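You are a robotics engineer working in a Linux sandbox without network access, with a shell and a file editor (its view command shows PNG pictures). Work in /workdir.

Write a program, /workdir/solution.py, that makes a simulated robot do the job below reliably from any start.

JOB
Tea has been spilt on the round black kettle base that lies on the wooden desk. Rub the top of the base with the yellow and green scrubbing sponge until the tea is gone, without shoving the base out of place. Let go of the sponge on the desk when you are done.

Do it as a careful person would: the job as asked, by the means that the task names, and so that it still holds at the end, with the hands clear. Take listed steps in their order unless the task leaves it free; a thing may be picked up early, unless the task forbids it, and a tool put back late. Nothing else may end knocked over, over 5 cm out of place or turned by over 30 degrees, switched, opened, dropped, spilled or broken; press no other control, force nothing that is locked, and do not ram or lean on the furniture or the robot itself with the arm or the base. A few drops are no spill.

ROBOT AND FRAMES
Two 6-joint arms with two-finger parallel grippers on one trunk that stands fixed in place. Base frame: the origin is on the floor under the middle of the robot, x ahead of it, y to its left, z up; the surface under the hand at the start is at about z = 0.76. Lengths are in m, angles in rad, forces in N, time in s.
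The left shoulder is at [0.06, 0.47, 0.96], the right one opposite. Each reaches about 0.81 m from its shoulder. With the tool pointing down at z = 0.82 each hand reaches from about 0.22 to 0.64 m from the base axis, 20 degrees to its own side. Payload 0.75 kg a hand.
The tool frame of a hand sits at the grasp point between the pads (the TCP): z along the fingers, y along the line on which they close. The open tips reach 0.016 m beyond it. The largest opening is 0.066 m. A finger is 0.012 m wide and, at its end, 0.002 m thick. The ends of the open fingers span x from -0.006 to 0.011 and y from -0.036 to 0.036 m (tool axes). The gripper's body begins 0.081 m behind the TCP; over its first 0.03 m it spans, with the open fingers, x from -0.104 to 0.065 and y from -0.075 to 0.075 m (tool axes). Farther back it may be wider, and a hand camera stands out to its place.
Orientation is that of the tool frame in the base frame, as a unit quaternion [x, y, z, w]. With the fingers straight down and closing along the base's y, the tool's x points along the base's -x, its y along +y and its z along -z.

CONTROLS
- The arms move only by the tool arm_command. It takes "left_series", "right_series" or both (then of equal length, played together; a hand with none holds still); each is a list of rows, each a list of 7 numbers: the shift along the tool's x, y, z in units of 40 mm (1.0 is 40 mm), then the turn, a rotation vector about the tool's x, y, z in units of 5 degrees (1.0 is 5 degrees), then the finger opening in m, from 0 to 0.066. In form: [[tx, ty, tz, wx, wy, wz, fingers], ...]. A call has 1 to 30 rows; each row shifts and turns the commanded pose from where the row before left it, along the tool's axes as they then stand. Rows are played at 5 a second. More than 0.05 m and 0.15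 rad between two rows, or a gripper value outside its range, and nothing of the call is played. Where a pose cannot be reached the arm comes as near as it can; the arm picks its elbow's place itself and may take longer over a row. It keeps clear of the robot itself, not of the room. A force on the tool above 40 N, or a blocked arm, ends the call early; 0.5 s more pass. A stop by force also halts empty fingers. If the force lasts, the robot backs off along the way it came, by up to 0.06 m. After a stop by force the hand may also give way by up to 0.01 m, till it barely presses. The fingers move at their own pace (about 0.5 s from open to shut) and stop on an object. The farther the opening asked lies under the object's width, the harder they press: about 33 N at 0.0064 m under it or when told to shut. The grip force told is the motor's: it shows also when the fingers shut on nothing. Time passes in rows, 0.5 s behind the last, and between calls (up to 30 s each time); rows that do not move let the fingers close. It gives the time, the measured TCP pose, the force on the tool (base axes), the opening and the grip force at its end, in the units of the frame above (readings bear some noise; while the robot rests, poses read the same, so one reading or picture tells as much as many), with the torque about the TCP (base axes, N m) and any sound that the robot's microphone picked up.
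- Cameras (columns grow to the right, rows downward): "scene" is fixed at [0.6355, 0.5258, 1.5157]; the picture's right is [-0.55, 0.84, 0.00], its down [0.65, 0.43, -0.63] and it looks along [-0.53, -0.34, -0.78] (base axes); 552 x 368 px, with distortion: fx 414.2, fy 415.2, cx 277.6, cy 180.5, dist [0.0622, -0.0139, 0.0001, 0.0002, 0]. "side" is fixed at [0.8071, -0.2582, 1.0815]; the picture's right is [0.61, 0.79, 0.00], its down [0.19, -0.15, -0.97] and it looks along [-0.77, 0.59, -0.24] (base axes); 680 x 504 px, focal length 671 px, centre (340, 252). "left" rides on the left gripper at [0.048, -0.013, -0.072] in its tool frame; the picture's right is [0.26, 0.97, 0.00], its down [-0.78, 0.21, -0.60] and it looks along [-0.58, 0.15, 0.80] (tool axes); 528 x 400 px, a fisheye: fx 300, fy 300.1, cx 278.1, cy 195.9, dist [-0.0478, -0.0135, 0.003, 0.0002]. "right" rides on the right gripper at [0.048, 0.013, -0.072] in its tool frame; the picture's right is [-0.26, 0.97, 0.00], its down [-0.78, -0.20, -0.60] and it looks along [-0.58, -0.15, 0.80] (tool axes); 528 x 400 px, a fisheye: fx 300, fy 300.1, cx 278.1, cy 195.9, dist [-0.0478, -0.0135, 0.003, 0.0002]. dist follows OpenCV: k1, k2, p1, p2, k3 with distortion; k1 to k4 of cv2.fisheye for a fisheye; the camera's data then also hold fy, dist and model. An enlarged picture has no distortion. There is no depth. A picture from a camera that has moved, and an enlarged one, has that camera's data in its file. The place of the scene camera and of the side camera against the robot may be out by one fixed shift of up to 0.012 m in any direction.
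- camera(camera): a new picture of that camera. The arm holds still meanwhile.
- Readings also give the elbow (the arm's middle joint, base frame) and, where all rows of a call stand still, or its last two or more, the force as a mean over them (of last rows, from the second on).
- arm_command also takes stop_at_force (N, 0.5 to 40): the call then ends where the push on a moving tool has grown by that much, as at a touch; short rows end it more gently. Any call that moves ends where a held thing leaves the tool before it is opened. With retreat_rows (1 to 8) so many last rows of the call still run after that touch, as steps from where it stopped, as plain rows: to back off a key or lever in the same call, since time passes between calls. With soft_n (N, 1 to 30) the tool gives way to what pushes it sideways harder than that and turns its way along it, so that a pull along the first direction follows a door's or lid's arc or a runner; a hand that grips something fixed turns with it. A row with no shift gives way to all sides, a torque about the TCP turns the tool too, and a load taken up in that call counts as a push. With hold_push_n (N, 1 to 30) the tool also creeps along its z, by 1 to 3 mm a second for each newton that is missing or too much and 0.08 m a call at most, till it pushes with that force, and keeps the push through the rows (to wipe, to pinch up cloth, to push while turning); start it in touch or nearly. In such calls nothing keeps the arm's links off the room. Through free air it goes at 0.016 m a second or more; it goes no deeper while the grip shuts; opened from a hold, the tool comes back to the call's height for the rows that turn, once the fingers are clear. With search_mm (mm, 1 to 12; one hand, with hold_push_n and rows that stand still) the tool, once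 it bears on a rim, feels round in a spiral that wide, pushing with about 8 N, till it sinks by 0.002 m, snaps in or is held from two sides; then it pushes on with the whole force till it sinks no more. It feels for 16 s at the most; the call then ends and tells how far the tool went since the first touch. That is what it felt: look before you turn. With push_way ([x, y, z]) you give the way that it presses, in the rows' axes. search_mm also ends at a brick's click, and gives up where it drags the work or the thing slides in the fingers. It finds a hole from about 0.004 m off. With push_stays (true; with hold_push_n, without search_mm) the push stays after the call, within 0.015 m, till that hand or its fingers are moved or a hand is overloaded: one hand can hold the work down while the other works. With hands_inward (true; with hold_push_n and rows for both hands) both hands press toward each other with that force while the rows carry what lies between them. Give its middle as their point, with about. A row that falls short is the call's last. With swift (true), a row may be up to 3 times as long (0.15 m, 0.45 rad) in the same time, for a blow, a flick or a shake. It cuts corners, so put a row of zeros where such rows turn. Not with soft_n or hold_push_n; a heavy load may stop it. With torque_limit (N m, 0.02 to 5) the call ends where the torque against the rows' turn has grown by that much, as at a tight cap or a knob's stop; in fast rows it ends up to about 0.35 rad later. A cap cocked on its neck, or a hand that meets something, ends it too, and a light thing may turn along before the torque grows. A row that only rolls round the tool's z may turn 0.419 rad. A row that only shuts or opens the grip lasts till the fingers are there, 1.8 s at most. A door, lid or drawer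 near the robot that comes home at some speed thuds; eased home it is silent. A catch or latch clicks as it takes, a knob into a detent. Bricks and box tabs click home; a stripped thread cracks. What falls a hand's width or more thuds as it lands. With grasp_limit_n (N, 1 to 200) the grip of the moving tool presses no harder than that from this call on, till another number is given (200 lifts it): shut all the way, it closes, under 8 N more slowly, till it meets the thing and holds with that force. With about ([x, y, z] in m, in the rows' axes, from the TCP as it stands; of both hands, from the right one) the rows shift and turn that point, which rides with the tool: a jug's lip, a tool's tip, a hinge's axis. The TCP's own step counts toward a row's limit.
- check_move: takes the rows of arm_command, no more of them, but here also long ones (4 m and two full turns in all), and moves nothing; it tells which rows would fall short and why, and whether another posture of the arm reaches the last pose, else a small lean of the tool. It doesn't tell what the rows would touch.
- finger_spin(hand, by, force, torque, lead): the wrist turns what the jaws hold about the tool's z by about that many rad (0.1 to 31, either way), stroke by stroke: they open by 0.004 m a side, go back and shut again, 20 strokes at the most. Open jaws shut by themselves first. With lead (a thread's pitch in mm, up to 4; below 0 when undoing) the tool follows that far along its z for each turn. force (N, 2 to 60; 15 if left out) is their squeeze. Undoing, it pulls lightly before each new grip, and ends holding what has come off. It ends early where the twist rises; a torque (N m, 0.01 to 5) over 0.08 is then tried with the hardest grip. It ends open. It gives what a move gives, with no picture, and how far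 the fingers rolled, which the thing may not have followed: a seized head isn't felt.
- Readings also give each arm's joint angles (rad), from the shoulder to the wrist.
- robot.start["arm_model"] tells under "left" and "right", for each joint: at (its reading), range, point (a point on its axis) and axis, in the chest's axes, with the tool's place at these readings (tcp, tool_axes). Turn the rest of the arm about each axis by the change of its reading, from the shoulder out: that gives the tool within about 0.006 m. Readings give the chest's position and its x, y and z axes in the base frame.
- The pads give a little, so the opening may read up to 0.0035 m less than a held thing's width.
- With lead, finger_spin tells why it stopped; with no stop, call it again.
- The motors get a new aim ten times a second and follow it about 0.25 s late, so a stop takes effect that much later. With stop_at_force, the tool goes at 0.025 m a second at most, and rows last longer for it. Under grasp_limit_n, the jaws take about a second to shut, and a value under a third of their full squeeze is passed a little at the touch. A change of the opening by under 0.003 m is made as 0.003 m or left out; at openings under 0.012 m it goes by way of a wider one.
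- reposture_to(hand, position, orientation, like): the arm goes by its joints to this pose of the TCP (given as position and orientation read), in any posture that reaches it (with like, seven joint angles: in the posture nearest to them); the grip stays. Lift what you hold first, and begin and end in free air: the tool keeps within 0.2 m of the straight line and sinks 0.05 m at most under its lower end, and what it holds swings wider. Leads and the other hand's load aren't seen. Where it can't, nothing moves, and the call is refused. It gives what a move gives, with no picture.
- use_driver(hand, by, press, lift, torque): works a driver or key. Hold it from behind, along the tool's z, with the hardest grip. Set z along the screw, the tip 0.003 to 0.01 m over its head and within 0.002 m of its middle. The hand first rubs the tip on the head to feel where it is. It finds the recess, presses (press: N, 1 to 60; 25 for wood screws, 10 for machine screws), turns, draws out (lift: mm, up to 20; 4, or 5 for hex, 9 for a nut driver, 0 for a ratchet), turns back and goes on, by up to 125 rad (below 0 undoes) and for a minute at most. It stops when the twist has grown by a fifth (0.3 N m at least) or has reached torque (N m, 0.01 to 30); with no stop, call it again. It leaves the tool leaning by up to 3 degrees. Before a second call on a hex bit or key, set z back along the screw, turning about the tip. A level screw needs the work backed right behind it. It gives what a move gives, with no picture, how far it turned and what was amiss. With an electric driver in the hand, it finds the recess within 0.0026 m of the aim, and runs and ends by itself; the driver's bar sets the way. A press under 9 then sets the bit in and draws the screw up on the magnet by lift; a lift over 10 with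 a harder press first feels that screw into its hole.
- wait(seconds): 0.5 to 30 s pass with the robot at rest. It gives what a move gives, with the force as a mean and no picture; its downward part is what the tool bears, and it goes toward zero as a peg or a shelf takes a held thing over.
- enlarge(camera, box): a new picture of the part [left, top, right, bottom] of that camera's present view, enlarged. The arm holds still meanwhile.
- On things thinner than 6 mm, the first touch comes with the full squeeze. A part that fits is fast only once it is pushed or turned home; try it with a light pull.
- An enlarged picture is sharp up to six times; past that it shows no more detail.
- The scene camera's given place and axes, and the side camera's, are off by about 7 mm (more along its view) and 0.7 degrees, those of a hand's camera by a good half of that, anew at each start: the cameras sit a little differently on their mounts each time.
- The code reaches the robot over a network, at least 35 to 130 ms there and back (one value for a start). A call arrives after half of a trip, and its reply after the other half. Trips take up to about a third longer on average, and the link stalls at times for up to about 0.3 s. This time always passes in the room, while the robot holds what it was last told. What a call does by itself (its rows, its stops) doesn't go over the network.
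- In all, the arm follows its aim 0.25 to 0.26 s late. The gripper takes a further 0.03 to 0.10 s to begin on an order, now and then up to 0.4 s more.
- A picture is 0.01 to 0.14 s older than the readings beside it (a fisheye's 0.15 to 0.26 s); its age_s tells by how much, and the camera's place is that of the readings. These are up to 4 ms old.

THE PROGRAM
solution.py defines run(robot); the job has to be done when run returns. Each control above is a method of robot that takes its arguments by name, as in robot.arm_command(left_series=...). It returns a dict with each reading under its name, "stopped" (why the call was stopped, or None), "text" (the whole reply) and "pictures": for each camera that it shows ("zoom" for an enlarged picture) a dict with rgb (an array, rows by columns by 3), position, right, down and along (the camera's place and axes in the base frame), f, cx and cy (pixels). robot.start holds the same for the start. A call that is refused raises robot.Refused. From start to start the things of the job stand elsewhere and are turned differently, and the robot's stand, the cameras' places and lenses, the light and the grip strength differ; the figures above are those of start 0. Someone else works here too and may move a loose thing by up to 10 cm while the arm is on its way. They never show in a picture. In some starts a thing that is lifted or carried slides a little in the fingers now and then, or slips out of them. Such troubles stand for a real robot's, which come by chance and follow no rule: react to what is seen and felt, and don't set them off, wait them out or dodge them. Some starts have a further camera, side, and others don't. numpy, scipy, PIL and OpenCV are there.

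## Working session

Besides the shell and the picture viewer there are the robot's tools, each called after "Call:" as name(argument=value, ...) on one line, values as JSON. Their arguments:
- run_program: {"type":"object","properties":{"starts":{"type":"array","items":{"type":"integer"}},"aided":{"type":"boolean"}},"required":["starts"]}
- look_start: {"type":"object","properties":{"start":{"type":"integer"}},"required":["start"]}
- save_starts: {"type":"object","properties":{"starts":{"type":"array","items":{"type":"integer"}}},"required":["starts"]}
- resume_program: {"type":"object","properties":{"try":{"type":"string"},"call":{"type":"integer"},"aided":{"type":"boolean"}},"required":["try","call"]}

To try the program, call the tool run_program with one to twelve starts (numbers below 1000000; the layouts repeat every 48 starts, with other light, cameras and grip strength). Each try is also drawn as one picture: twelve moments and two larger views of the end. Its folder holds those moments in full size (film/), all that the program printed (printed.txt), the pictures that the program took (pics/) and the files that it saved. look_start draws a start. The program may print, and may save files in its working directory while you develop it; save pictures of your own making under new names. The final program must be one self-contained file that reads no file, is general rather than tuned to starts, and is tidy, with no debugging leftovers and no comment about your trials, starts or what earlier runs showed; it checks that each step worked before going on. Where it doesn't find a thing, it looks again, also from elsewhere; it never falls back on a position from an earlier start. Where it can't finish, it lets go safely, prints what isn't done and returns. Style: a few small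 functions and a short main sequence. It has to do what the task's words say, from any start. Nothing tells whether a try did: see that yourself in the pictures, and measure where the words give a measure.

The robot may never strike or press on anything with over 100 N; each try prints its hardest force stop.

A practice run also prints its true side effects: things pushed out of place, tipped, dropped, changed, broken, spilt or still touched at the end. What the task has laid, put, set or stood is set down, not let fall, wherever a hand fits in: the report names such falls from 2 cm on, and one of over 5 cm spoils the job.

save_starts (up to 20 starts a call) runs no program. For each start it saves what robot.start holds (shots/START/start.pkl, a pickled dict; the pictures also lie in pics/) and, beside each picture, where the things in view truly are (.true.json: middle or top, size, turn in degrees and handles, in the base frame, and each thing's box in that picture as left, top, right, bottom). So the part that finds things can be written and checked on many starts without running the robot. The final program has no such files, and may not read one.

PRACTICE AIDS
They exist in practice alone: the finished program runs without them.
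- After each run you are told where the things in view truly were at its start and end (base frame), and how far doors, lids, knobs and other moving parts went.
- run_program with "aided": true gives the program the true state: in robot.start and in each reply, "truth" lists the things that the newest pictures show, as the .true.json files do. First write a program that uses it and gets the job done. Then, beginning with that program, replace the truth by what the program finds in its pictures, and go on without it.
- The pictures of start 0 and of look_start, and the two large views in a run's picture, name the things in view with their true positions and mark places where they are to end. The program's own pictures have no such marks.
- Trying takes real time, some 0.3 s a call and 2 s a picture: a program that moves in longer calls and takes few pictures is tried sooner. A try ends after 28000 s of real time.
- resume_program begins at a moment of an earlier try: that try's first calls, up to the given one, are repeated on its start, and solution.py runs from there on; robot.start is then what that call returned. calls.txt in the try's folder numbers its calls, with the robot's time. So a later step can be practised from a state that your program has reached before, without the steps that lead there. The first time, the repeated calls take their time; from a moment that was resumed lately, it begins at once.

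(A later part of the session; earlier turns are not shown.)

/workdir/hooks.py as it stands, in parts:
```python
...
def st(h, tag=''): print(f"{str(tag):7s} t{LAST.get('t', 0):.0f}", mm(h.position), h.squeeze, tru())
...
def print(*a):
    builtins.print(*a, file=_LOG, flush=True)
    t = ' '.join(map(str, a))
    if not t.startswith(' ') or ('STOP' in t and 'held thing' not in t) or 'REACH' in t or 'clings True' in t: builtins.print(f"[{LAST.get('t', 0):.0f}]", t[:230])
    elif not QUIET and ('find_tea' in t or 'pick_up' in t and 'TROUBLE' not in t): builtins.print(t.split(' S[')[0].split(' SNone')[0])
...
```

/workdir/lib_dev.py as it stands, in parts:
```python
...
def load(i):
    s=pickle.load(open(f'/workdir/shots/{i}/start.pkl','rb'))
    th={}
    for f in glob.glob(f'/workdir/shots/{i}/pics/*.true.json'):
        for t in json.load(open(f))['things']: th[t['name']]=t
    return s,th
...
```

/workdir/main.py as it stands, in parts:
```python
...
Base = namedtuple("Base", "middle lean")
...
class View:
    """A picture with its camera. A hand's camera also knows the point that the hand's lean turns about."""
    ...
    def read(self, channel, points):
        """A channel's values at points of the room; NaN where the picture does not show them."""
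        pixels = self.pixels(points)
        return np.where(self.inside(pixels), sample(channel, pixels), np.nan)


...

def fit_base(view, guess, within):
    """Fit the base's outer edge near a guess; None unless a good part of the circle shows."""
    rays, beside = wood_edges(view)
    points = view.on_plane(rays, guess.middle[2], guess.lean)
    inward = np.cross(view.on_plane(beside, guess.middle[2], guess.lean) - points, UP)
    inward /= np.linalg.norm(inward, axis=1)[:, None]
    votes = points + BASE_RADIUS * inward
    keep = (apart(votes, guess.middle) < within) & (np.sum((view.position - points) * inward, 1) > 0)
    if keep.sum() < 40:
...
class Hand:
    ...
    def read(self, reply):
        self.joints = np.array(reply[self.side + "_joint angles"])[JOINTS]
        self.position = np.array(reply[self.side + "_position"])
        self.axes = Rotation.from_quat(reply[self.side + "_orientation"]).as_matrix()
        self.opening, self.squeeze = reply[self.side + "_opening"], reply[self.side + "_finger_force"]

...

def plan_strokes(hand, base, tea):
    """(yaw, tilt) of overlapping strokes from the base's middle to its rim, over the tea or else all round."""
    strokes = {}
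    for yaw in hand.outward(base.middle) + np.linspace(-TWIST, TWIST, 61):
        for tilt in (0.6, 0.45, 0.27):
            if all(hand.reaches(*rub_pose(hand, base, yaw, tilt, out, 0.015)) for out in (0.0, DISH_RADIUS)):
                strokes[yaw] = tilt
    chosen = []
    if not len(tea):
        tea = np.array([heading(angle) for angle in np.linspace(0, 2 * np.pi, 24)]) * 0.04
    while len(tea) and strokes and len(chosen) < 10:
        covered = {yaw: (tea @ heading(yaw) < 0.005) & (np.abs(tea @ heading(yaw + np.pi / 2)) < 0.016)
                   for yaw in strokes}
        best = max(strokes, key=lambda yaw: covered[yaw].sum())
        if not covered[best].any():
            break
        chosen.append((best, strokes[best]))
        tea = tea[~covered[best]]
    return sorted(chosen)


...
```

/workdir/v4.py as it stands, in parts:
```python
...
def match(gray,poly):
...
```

View /workdir/my/a.png

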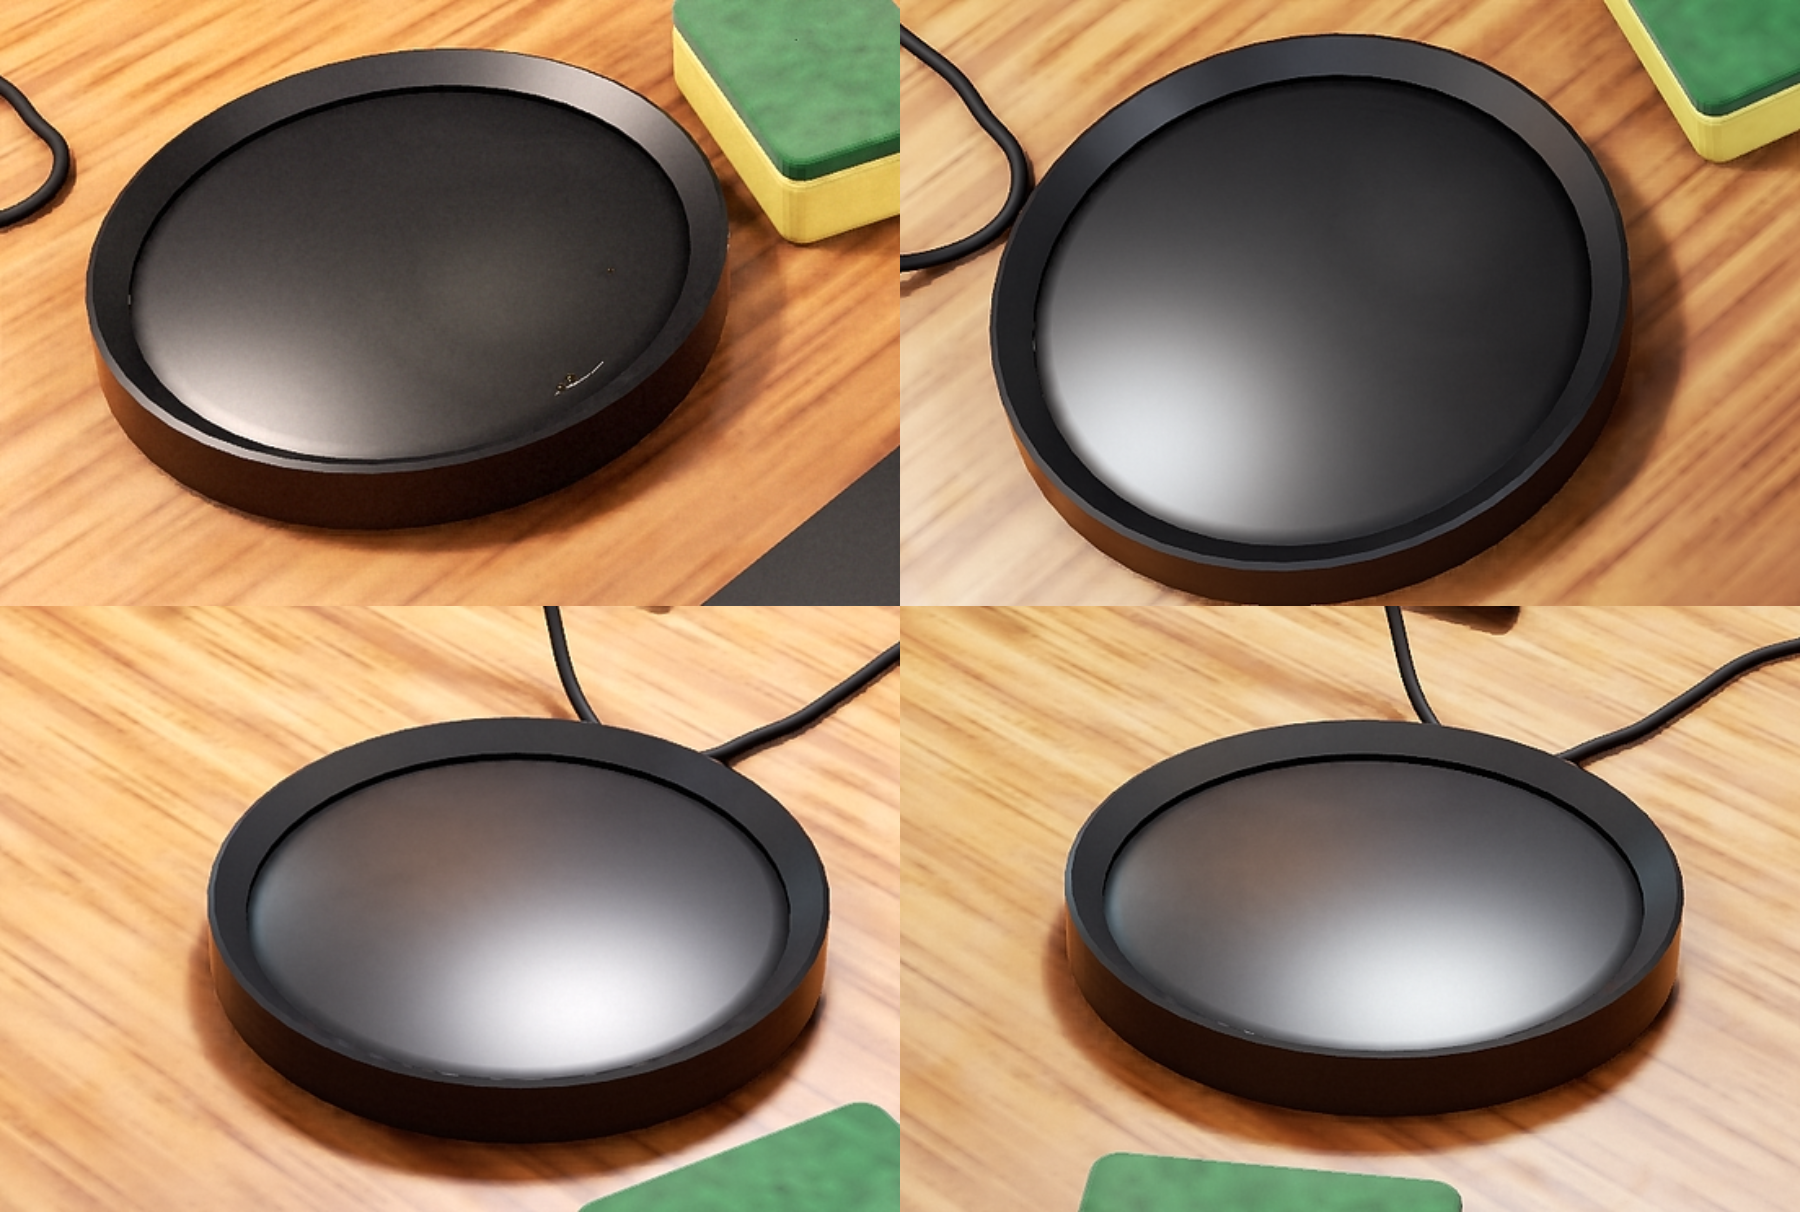

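```bash
cd /workdir && ls runs/028_start15/pics/*left.png | tail -5; cat runs/028_start15/printed.txt | tail; python3 - <<'E'
import cv2,glob,numpy as np
fs=sorted(glob.glob('runs/028_start15/pics/*left.png'))[-4:-1]
ims=[]
for f in fs:
    im=cv2.imread(f); ims.append(cv2.resize(im[0:300,140:440],None,fx=2,fy=2,interpolation=cv2.INTER_CUBIC))
z=cv2.imread('runs/028_start15/pics/223_zoom.png'); z=cv2.resize(z,(900,int(900*z.shape[0]/z.shape[1])))
top=np.hstack(ims); z=np.pad(z,((0,0),(0,top.shape[1]-900),(0,0)))
cv2.imwrite('my/a.png',np.vstack([top,z]))
E
```

```text
runs/028_start15/pics/199_left.png
runs/028_start15/pics/205_left.png
runs/028_start15/pics/209_left.png
runs/028_start15/pics/212_left.png
runs/028_start15/pics/216_left.png
 t15 find_tea 2473 [-40, 1, -6]
 t49 pick_up right [27, 19, 0] 4.2
[86] Beginning again: the fingers did not get round the sponge.
 t115 find_tea 2466 [-40, 1, -6]
 t144 pick_up right [26, 19, 0] 4.7
 t190 pick_up left [25, 21, 0] 4.4
 t263 find_tea 0 0
[268] The tea is gone and the sponge lies on the desk.
```

View /workdir/my/a.png

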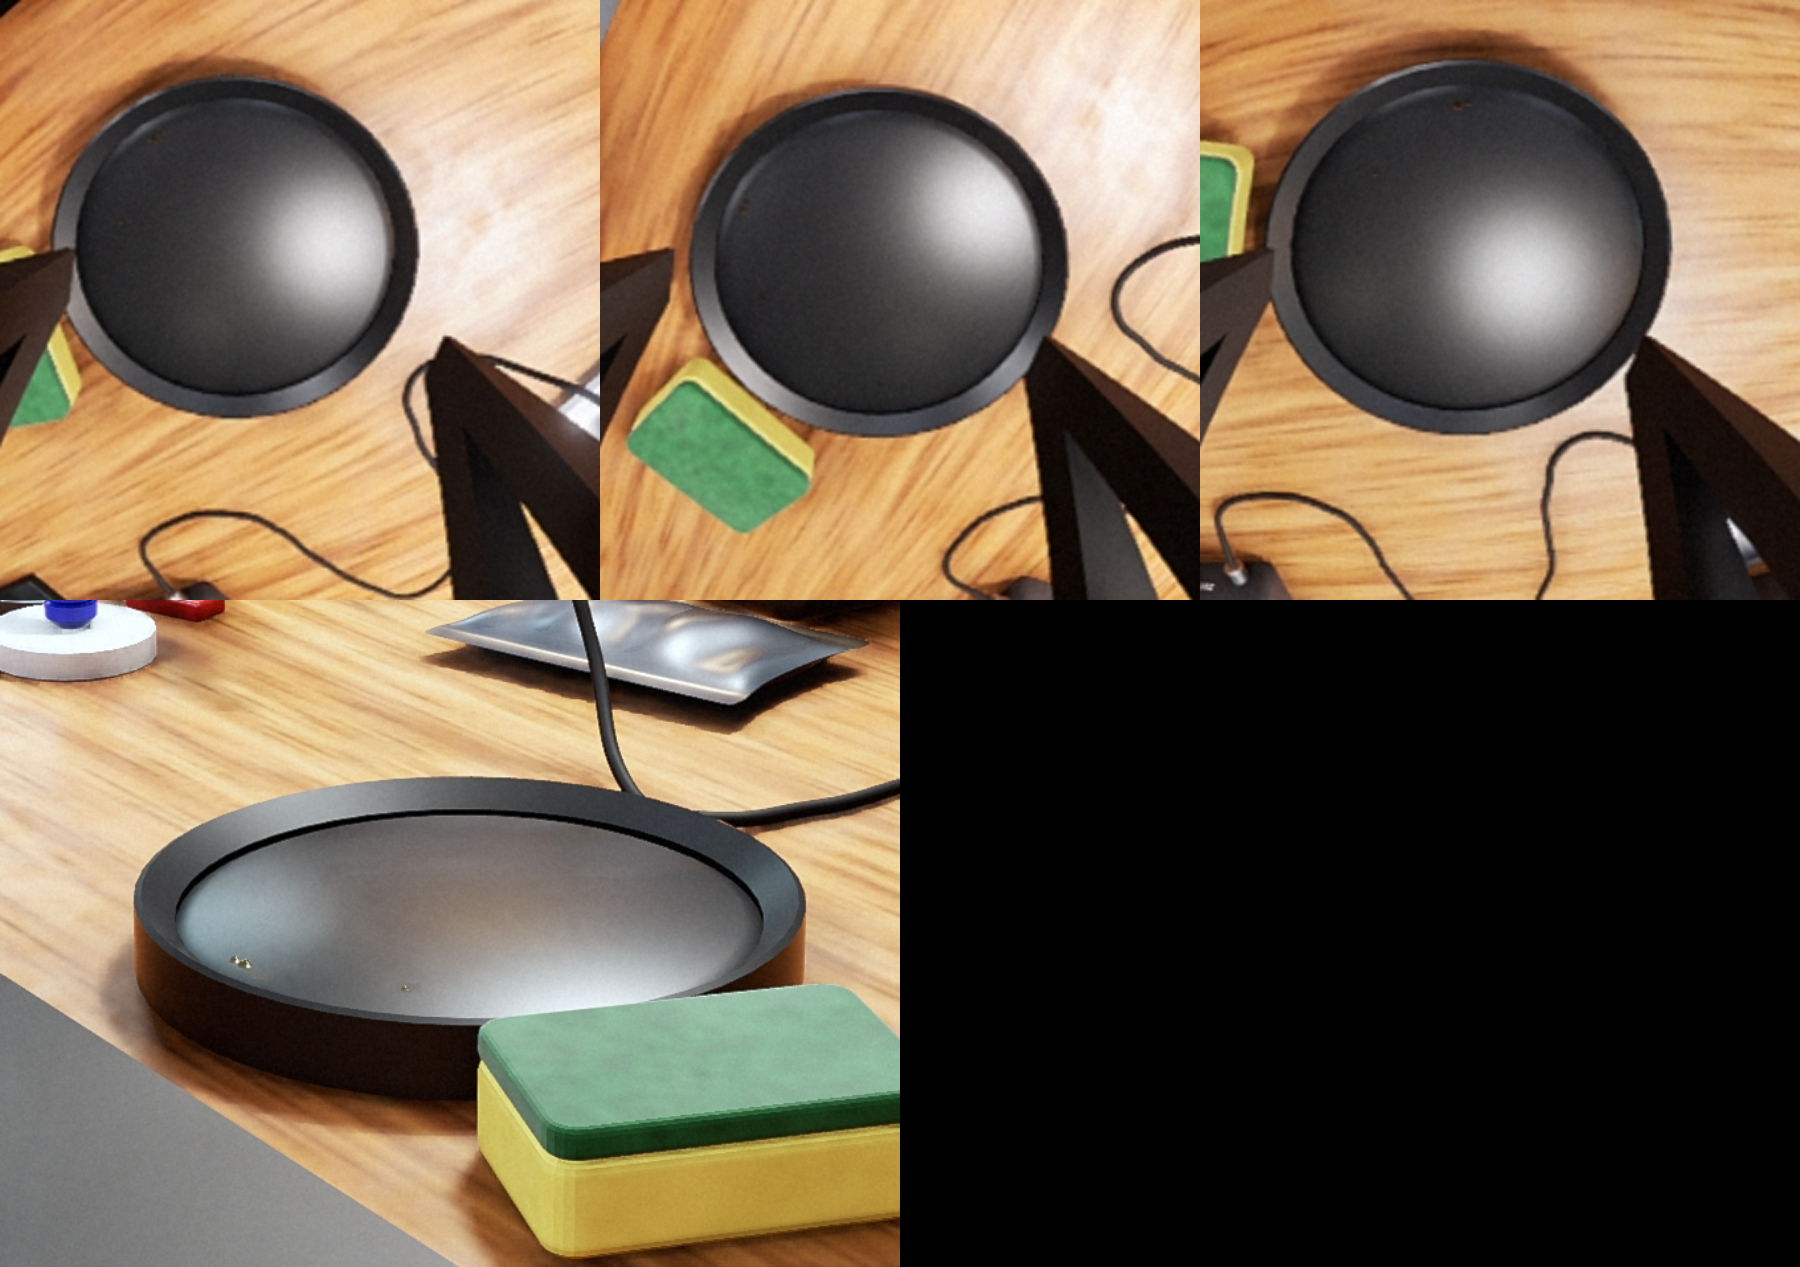

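```bash
cd /workdir && cat lib_dev.py | head -40; cat x2.py | head -40; grep -n "camera" runs/028_start15/calls.txt | sed -n 30,60p | cut -c1-120; cat runs/028_start15/pics/209_left.json | head -c 900; ls runs/028_start15/pics | head -30 | tr '\n' ' '
```

```text
import pickle, json, glob, os, numpy as np
def load(i):
    s=pickle.load(open(f'/workdir/shots/{i}/start.pkl','rb'))
    th={}
    for f in glob.glob(f'/workdir/shots/{i}/pics/*.true.json'):
        for t in json.load(open(f))['things']: th[t['name']]=t
    return s,th
def ids(): return sorted(int(d) for d in os.listdir('/workdir/shots'))
def sponge_yaw(t):
    c=np.array(t['corners'])[:,:2]; e=np.roll(c,-1,0)-c; l=np.linalg.norm(e,axis=1); k=l.argmax()
    return (np.degrees(np.arctan2(e[k,1],e[k,0]))+90)%180-90, l

QUIET = True
def rel(hand, place):
    s = measure_sponge(hand, place)
    axes = level(s.lean) @ hand.axes
    tip = hand.position + axes @ TIP
    along, across, height = (tip - s.middle) @ turn(UP * s.yaw)
    roll = np.arcsin(axes[2, 1]); dy = nearest(bearing(axes[:, 1]) - np.pi / 2 - s.yaw, 0)
    return s, (along, across, height), roll, dy

def run(robot):
    global SQUEEZE, OPEN
    robot = _wrap_robot(robot)
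    hands = [Hand(robot, "left"), Hand(robot, "right")]
    hand = hands[1]; hands[0].park(); SQUEEZE = 0.048; home = None
    rng = np.random.default_rng(int(robot.start['right_position'][0] * 1e4))
    sponge = search(robot, hands, spot_sponge, "sponge")
    for k in range(14):
        try:
            plan = plan_grasp(hand, sponge, PITCHES)
            pick_up(hand, plan[0], plan[1]._replace(depth=0.021, along=0.026, pitch=[0, 0.2][k % 2]))
            grip, lean = hand.held
            if home is None: home = plan[0].middle
            yaw = hand.outward(home) + rng.uniform(-1, 1)
            sponge = place = Sponge(at_height(home, DESK_Z + SPONGE[2]), yaw, lean)
            position, axes = grasp_pose(place, grip)
            err = rng.uniform(-0.09, 0.09); axes = turn(heading(yaw) * err) @ axes
            carry(hand, position + UP * CARRY, axes)
            hand.move(position - UP * 0.001, axes, step=0.008)
            hand.set_fingers(OPEN); hand.held = None
            out = f"R p{grip.pitch} e{deg(err)}"
            for attempt in range(3):
                s, r, roll, dy = rel(hand, place); s0 = np.array(LAST['sponge']['centre'])
                if attempt:
                    position, axes = grasp_pose(s, grip._replace(along=r[0]))
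                    hand.move(position, axes); hand.move(position - heading(yaw) * 0.025, axes, step=0.005)
                    s, r, roll, dy = rel(hand, place); s0 = np.array(LAST['sponge']['centre'])
                hand.move(hand.position + heading(yaw) * (0.056 - r[0]), step=0.005)
                hand.look(); d = (np.array(LAST['sponge']['centre']) - s0) @ turn(UP * yaw)
                out += f" | {mm(r)} roll{deg(roll)} yaw{deg(dy)} mv{mm(d[0])}"
83:83 104.3 s camera
86:86 108.0 s camera
89:89 110.9 s camera
92:92 114.8 s camera
93:93 115.0 s camera
94:94 115.1 s camera
96:96 116.3 s camera
98:98 117.6 s camera
104:104 130.7 s camera
107:107 133.2 s camera
110:110 139.3 s camera
118:118 150.6 s camera
121:121 154.4 s camera
128:128 171.9 s camera
131:131 174.4 s camera
134:134 176.5 s camera
137:137 182.5 s camera
140:140 185.0 s camera
146:146 196.9 s camera
151:151 208.2 s camera
156:156 219.6 s camera
164:164 241.2 s camera
167:167 245.1 s camera
168:168 245.2 s camera
169:169 245.4 s camera
171:171 246.6 s camera
173:173 247.8 s camera
177:177 256.2 s camera
180:180 259.1 s camera
183:183 263.0 s camera
184:184 263.1 s camera
{"position": [0.3126, 0.195, 1.033], "right": [0.9017, 0.4323, 0.0061], "down": [0.3433, -0.7245, 0.5977], "along": [0.2629, -0.5369, -0.8017], "f": 300.0, "cx": 278.1, "cy": 195.9, "fy": 300.1, "dist": [-0.0478, -0.0135, 0.003, 0.0002], "model": "fisheye", "age_s": 0.262}000_left.json 000_left.png 000_right.json 000_right.png 000_scene.json 000_scene.png 000_side.json 000_side.png 001_scene.json 001_scene.png 002_side.json 002_side.png 004_left.json 004_left.png 006_right.json 006_right.png 011_left.json 011_left.png 015_left.json 015_left.png 019_left.json 019_left.png 020_scene.json 020_scene.png 021_side.json 021_side.png 023_left.json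 023_left.png 025_right.json 025_right.png 
```

```bash
cd /workdir && for d in runs/027_start* runs/028_start*; do echo $d; awk '/find_tea/&&!s{print prev} /plan_strokes/{s=1;print} s==1&&/fit_base/{print} /free_place/&&s==1{s=2} {prev=$0}' $d/log.txt | tail -7| cut -c1-130 | sed 's/fit_base//; s/plan_strokes//; s/, -90.0)//; s/, 15.5//g'; done 2>/dev/null | head -130
```

```text
runs/027_start1
 t15  [385, 170, 782] [-0.1, -2.2] n32 e0.43 S[381, -45, 776, 792] B([390, 170]
 t93  [[-32.8], [-3.0], [26.8]]
 t100  [390, 171, 782] [-0.6, -1.2] n12 e0.51 S[396, 157, 825, 854] B([390, 170]
 t111  [386, 171, 782] [-1.1, -0.1] n12 e0.54 S[406, 167, 822, 852] B([390, 170]
 t122  [381, 173, 784] [-0.2, 1.1] n11 e0.53 S[400, 175, 822, 854] B([390, 170]
runs/027_start11
 t15  [389, 63, 781] [-1.7, 1.9] n30 e0.47 S[373, -135, 776, 792] B([390, 70]
 t95  [[-36.2], [-6.4], [23.4]]
 t101  [390, 66, 782] [-2.0, 2.7] n11 e0.53 S[402, 55, 820, 850] B([390, 70]
 t112  [390, 68, 783] [-1.5, 2.0] n12 e0.55 S[408, 68, 821, 852] B([390, 70]
 t123  [388, 72, 784] [0.3, 2.3] n11 e0.52 S[408, 78, 824, 855] B([390, 70]
runs/027_start16
 t14  [439, 65, 782] [-2.4, 1.1] n29 e0.45 S[334, -165, 776, 792] B([440, 70]
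 t86  [[-32.0], [-7.2], [-2.2], [22.6], [27.6]]
 t93  [439, 66, 782] [-2.8, 2.1] n14 e0.53 S[450, 59, 821, 850] B([440, 70]
 t104  [437, 65, 783] [-3.0, 2.7] n14 e0.55 S[454, 67, 822, 853] B([440, 70]
 t114  [439, 66, 783] [-2.4, 1.7] n13 e0.55 S[453, 66, 822, 853] B([440, 70]
 t125  [437, 68, 783] [-1.7, 2.3] n14 e0.55 S[452, 75, 819, 851] B([440, 70]
 t135  [433, 69, 785] [-0.9, 3.9] n12 e0.55 S[451, 77, 822, 854] B([440, 70]
runs/027_start22
 t14  [538, 173, 782] [0.1, 0.2] n27 e0.42 S[387, -119, 776, 792] B([540, 170]
 t86  [[-26.9], [-2.0], [2.9], [27.8], [32.7]]
 t93  [544, 171, 782] [-0.0, -0.9] n15 e0.54 S[549, 164, 823, 851] B([540, 170]
 t104  [545, 169, 781] [-0.6, -1.1] n14 e0.55 S[557, 169, 822, 850] B([540, 170]
 t114  [543, 169, 781] [-0.4, -0.5] n12 e0.56 S[557, 168, 821, 850] B([540, 170]
 t125  [534, 171, 785] [0.8, 3.5] n15 e0.58 S[555, 176, 821, 851] B([540, 170]
 t136  [528, 170, 786] [-0.1, 5.8] n12 e0.57 S[548, 181, 824, 856] B([540, 170]
runs/027_start26
 t15  [389, 76, 785] [0.9, -4.1] n29 e0.47 S[333, -85, 776, 792] B([390, 70]
 t90  [[-25.3], [-0.5], [29.3]]
 t97  [390, 68, 783] [-0.1, -2.3] n15 e0.52 S[401, 67, 826, 853] B([390, 70]
 t108  [394, 71, 780] [1.3, -3.9] n14 e0.51 S[405, 66, 825, 855] B([390, 70]
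 t119  [387, 73, 783] [2.2, -1.1] n14 e0.54 S[406, 77, 823, 852] B([390, 70]
runs/027_start33
 t15  [435, 168, 784] [2.6, -2.3] n29 e0.39 S[454, -169, 776, 792] B([440, 170]
 t92  [[-28.9], [-4.1], [0.9], [25.7], [30.7]]
 t99  [440, 168, 783] [1.0, -2.1] n12 e0.57 S[447, 158, 822, 852] B([440, 170]
 t110  [441, 170, 780] [1.5, -3.4] n11 e0.56 S[456, 165, 824, 854] B([440, 170]
 t121  [441, 169, 780] [1.4, -3.4] n12 e0.55 S[458, 168, 821, 851] B([440, 170]
 t132  [432, 174, 782] [4.3, -0.7] n10 e0.59 S[458, 176, 822, 851] B([440, 170]
 t142  [428, 174, 783] [3.8, 1.6] n11 e0.55 S[448, 181, 823, 855] B([440, 170]
runs/027_start4
 t15  [434, 161, 785] [0.9, 0.9] n29 e0.43 S[414, -27, 776, 792] B([440, 170]
 t93  [[-34.6], [-4.8], [25.0]]
 t100  [439, 168, 785] [-0.8, 1.7] n11 e0.54 S[450, 154, 825, 856] B([440, 170]
 t112  [437, 169, 785] [-0.5, 0.3] n12 e0.58 S[456, 168, 822, 853] B([440, 170]
 t123  [427, 174, 786] [2.9, 2.8] n11 e0.57 S[453, 181, 822, 854] B([440, 170]
runs/027_start43
 t15  [534, 159, 780] [-0.9, 6.3] n29 e0.41 S[402, -128, 776, 792] B([540, 170]
 t85  [[-33.2], [-3.4], [26.4]]
 t90  [536, 157, 786] [-1.7, 5.5] n11 e0.58 S[550, 159, 811, 840] B([540, 170]
 t102  [538, 157, 786] [-1.5, 4.7] n14 e0.57 S[557, 169, 818, 849] B([540, 170]
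 t113  [532, 162, 788] [0.8, 7.0] n14 e0.59 S[555, 179, 820, 851] B([540, 170]
runs/028_start10
 t14  [437, 163, 782] [-0.7, 2.3] n29 e0.44 S[311, -174, 776, 792] B([440, 170]
 t86  [[-29.3], [-4.4], [25.4]]
 t93  [440, 166, 783] [-1.9, 2.3] n12 e0.57 S[451, 156, 821, 852] B([440, 170]
 t104  [440, 167, 783] [-1.6, 1.0] n12 e0.57 S[457, 168, 820, 851] B([440, 170]
 t115  [431, 172, 785] [1.0, 3.2] n12 e0.57 S[457, 177, 822, 853] B([440, 170]
runs/028_start12
 t14  [488, 116, 780] [-3.0, 2.8] n28 e0.50 S[352, -158, 776, 792] B([490, 120]
 t87  [[-24.7], [0.1], [5.1], [29.9], [34.9]]
 t94  [491, 112, 781] [-1.3, 1.5] n12 e0.51 S[507, 115, 828, 856] B([490, 120]
 t105  [488, 111, 782] [-1.3, 3.2] n14 e0.54 S[508, 119, 822, 849] B([490, 120]
 t116  [491, 112, 781] [-0.8, 2.5] n14 e0.54 S[505, 120, 820, 848] B([490, 120]
 t127  [485, 114, 784] [0.1, 5.9] n14 e0.57 S[503, 127, 822, 850] B([490, 120]
 t137  [481, 112, 785] [-0.4, 7.3] n13 e0.56 S[499, 132, 822, 852] B([490, 120]
runs/028_start13
 t15  [387, 109, 782] [-1.0, 3.8] n29 e0.48 S[399, -50, 776, 792] B([390, 120]
 t84  [[-28.0], [-3.2], [1.8], [26.6]]
 t92  [384, 110, 784] [-0.5, 4.1] n13 e0.56 S[406, 110, 820, 849] B([390, 120]
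 t103  [384, 108, 784] [-0.8, 3.7] n14 e0.56 S[404, 121, 820, 850] B([390, 120]
 t114  [384, 109, 784] [-0.9, 4.1] n13 e0.57 S[405, 121, 821, 851] B([390, 120]
 t124  [378, 109, 786] [-0.4, 6.5] n12 e0.57 S[401, 128, 820, 851] B([390, 120]
runs/028_start14
 t15  [389, 116, 780] [-0.6, 1.0] n28 e0.43 S[366, -42, 776, 792] B([390, 120]
 t40  [[-32.2], [-7.4], [-2.4], [22.4]]
 t45  [391, 122, 782] [-0.8, 1.9] n14 e0.53 S[400, 106, 818, 846] B([390, 120]
 t56  [389, 121, 782] [-2.4, 1.5] n13 e0.54 S[409, 120, 822, 852] B([390, 120]
 t66  [390, 120, 782] [-2.6, 1.0] n13 e0.53 S[407, 119, 822, 851] B([390, 120]
 t77  [381, 126, 785] [0.0, 3.7] n14 e0.59 S[407, 127, 822, 851] B([390, 120]
runs/028_start15
 t15  [382, 108, 782] [2.5, 2.3] n29 e0.47 S[358, -91, 776, 792] B([390, 120]
 t115  [382, 108, 781] [2.7, 2.5] n28 e0.46 S[341, -31, 776, 792] B([390, 120]
 t190  [[-33.4], [-3.6], [26.2]]
 t197  [386, 113, 785] [1.9, 2.8] n16 e0.54 S[399, 107, 821, 851] B([390, 120]
 t208  [383, 113, 784] [1.8, 2.2] n13 e0.58 S[409, 123, 822, 853] B([390, 120]
 t220  [374, 111, 784] [1.8, 4.8] n13 e0.55 S[404, 133, 824, 855] B([390, 120]
runs/028_start17
 t15  [393, 116, 781] [-3.2, 2.6] n29 e0.41 S[306, -206, 776, 792] B([390, 120]
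 t87  [[-26.9], [-2.1], [27.7]]
 t95  [389, 116, 782] [-3.3, 3.5] n15 e0.54 S[407, 116, 824, 853] B([390, 120]
 t106  [391, 116, 783] [-3.0, 2.9] n13 e0.58 S[405, 122, 822, 853] B([390, 120]
 t117  [385, 116, 785] [-2.4, 5.3] n14 e0.64 S[404, 130, 821, 851] B([390, 120]
runs/028_start18
 t79  [388, 170, 782] [-2.9, -1.1] n32 e0.45 S[358, -47, 776, 792] B([390, 170]
 t109  [388, 170, 781] [-2.8, -1.1] n31 e0.48 S[358, -47, 776, 792] B([390, 170]
 t138  [389, 170, 782] [-2.9, -1.3] n31 e0.46 S[358, -47, 776, 792] B([390, 170]
 t168  [389, 170, 782] [-2.8, -1.4] n32 e0.45 S[358, -47, 776, 792] B([390, 170]
 t198  [388, 170, 781] [-2.8, -1.1] n32 e0.49 S[358, -47, 776, 792] B([390, 170]
 t228  [388, 170, 782] [-2.9, -1.0] n32 e0.47 S[358, -47, 776, 792] B([390, 170]
 t299  [388, 170, 783] [-3.0, -1.4] n31 e0.45 S[400, -33, 776, 792] B([390, 170]
runs/028_start19
 t14  [439, 166, 781] [-3.2, 1.7] n27 e0.43 S[334, -169, 776, 792] B([440, 170]
 t93  [[-28.9], [-4.0], [25.8]]
 t99  [441, 171, 780] [-4.0, 1.3] n12 e0.56 S[451, 154, 822, 852] B([440, 170]
 t110  [440, 173, 781] [-3.5, 0.7] n13 e0.55 S[456, 167, 819, 850] B([440, 170]
 t121  [430, 180, 786] [0.2, 3.6] n13 e0.60 S[455, 180, 821, 852] B([440, 170]
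 t123  [429, 175, 784] [-1.9, 4.0] n13 e0.55 S[447, 183, 826, 858] B([440, 170]
runs/028_start2
 t16  [394, 162, 792] [-5.2, -1.1] n19 e0.70 S[288, -133, 776, 792] B([390, 170]
 t90  [[-27.7], [-2.9], [2.0], [26.9]]
 t98  [393, 171, 782] [-3.0, 0.8] n13 e0.64 S[407, 154, 834, 861] B([390, 170]
 t110  [392, 170, 783] [-3.5, 0.6] n14 e0.55 S[408, 169, 822, 852] B([390, 170]
 t120  [393, 171, 783] [-3.2, 0.2] n13 e0.55 S[408, 170, 823, 854] B([390, 170]
 t131  [384, 181, 788] [1.7, 3.6] n12 e0.73 S[407, 179, 822, 852] B([390, 170]
 t134  [382, 176, 786] [-0.7, 4.8] n12 e0.57 S[401, 186, 826, 858] B([390, 170]
runs/028_start6
 t15  [390, 164, 782] [-3.0, 1.7] n27 e0.42 S[383, -66, 776, 792] B([390, 170]
 t91  [[-37.8], [-8.0], [-3.1], [21.8]]
 t98  [389, 170, 782] [-2.8, 2.4] n12 e0.51 S[403, 155, 825, 855] B([390, 170]
 t109  [391, 170, 782] [-2.8, 0.8] n13 e0.59 S[404, 169, 821, 852] B([390, 170]
 t119  [390, 170, 782] [-3.1, 1.0] n13 e0.54 S[408, 169, 820, 850] B([390, 170]
 t130  [387, 171, 784] [-2.4, 1.8] n13 e0.55 S[407, 177, 821, 851] B([390, 170]
runs/028_start7
 t16  [386, 160, 784] [1.7, -0.3] n28 e0.46 S[280, -49, 776, 792] B([390, 170]
 t49  [[-33.6], [-8.8], [-3.8], [21.0], [26.0]]
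 t56  [393, 166, 783] [-0.0, 0.2] n14 e0.57 S[399, 150, 820, 849] B([390, 170]
 t67  [386, 169, 784] [0.7, 1.1] n15 e0.54 S[411, 165, 823, 852] B([390, 170]
```

```bash
cd /workdir && cat > t_rub.py <<'E'
from main import *
import json,glob,re,sys,pickle
np.set_printoptions(precision=1,suppress=True,linewidth=170)
def pic(f):
    j=json.load(open(f[:-4]+'.json')); j['rgb']=cv2.imread(f)[...,::-1].copy(); return j
def cases(run):
    """(name, tag, view, logged base, truth S, truth B) for every fit_base"""
    for d in sorted(glob.glob(f'runs/{run}_start*')):
        if not os.path.exists(d+'/log.txt'): continue
        log=open(d+'/log.txt').read().split('\n')
        calls=[l.split() for l in open(d+'/calls.txt')]
        cams=[float(c[1]) for c in calls if len(c)>3 and c[3]=='camera']
        files=[f for f in sorted(glob.glob(d+'/pics/*.png')) if not os.path.basename(f).startswith('000') and 'zoom' not in f]
        left=[(t,f) for t,f in zip(cams,files) if f.endswith('left.png')]
        s0=pic(d+'/pics/000_left.png'); st=pickle.load(open(f"shots/{d.split('start')[1]}/start.pkl",'rb'))
        A0=Rotation.from_quat(st['left_orientation']).as_matrix(); v0=View(s0)
        mount=(v0.position-st['left_position'])@A0; cam=A0.T@v0.axes
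        shift=np.array(eval(re.findall(r'pick_up left.*shift(\[.*\])','\n'.join(log))[-1]))/1000 if 'pick_up left' in '\n'.join(log) else None
        if shift is None: continue
        phase='look'; held=None
        for l in log:
            if 'plan_strokes' in l: phase='rub'
            if 'free_place' in l and phase=='rub': phase='end'
            m=re.match(r' t\d+ pick_up left (\[.*?\])',l)
            if m: held=np.array(eval(m[1]))/1000
            m=re.match(r' t(\d+) fit_base (\[.*?\]) (\[.*?\]) n(\d+) e(\S+) S(\[.*?\]|None) B\((\[.*?\])',l)
            if m:
                t,f=min(left,key=lambda x:abs(x[0]-float(m[1])-0.1))
                v=View(pic(f)); axes=v.axes@cam.T; v.pivot=v.position-axes@mount; v.position=v.position+axes@shift
                yield dict(name=d[5:],phase=phase,view=v,file=f,axes=axes,base=Base(np.array(eval(m[2]))/1000,np.radians(eval(m[3]))),S=eval(m[6]),B=eval(m[7]),held=held,n=int(m[4]))
import os
if __name__=='__main__':
    ims=[]
    C=list(cases('028'))
    for name,idx in (('028_start15',[6,7,8]),('028_start2',[2,3,6])):
        cs=[c for c in C if c['name']==name]
        for i in idx:
            c=cs[i]; b=fit_base(c['view'],cs[i-1]['base'],0.13); im=cv2.resize(cv2.imread(c['file']),None,fx=1.2,fy=1.2)
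            print(name,c['phase'],b.middle*1000,np.degrees(b.lean),c['base'].middle*1000)
            for p in fit_base.dbg[2]: cv2.circle(im,tuple((p*1.2).round().astype(int)),1,(255,0,255))
            ims.append(im)
    cv2.imwrite('my/a.png',np.vstack([np.hstack(ims[:3]),np.hstack(ims[3:])]))
E
python3 t_rub.py
```

```text
028_start15 rub [386.1 113.6 784.3] [1.9 2.8] [386. 113. 785.]
028_start15 rub [383.2 112.7 783.3] [1.8 2.2] [383. 113. 784.]
028_start15 rub [373.9 111.2 784.2] [1.8 4.8] [374. 111. 784.]
028_start2 look [394.9 163.7 792. ] [-5.2 -1.1] [394. 162. 792.]
028_start2 rub [392.1 170.5 782.2] [-3.   0.8] [393. 171. 782.]
028_start2 rub [384.  180.7 787.7] [1.7 3.6] [384. 181. 788.]
```

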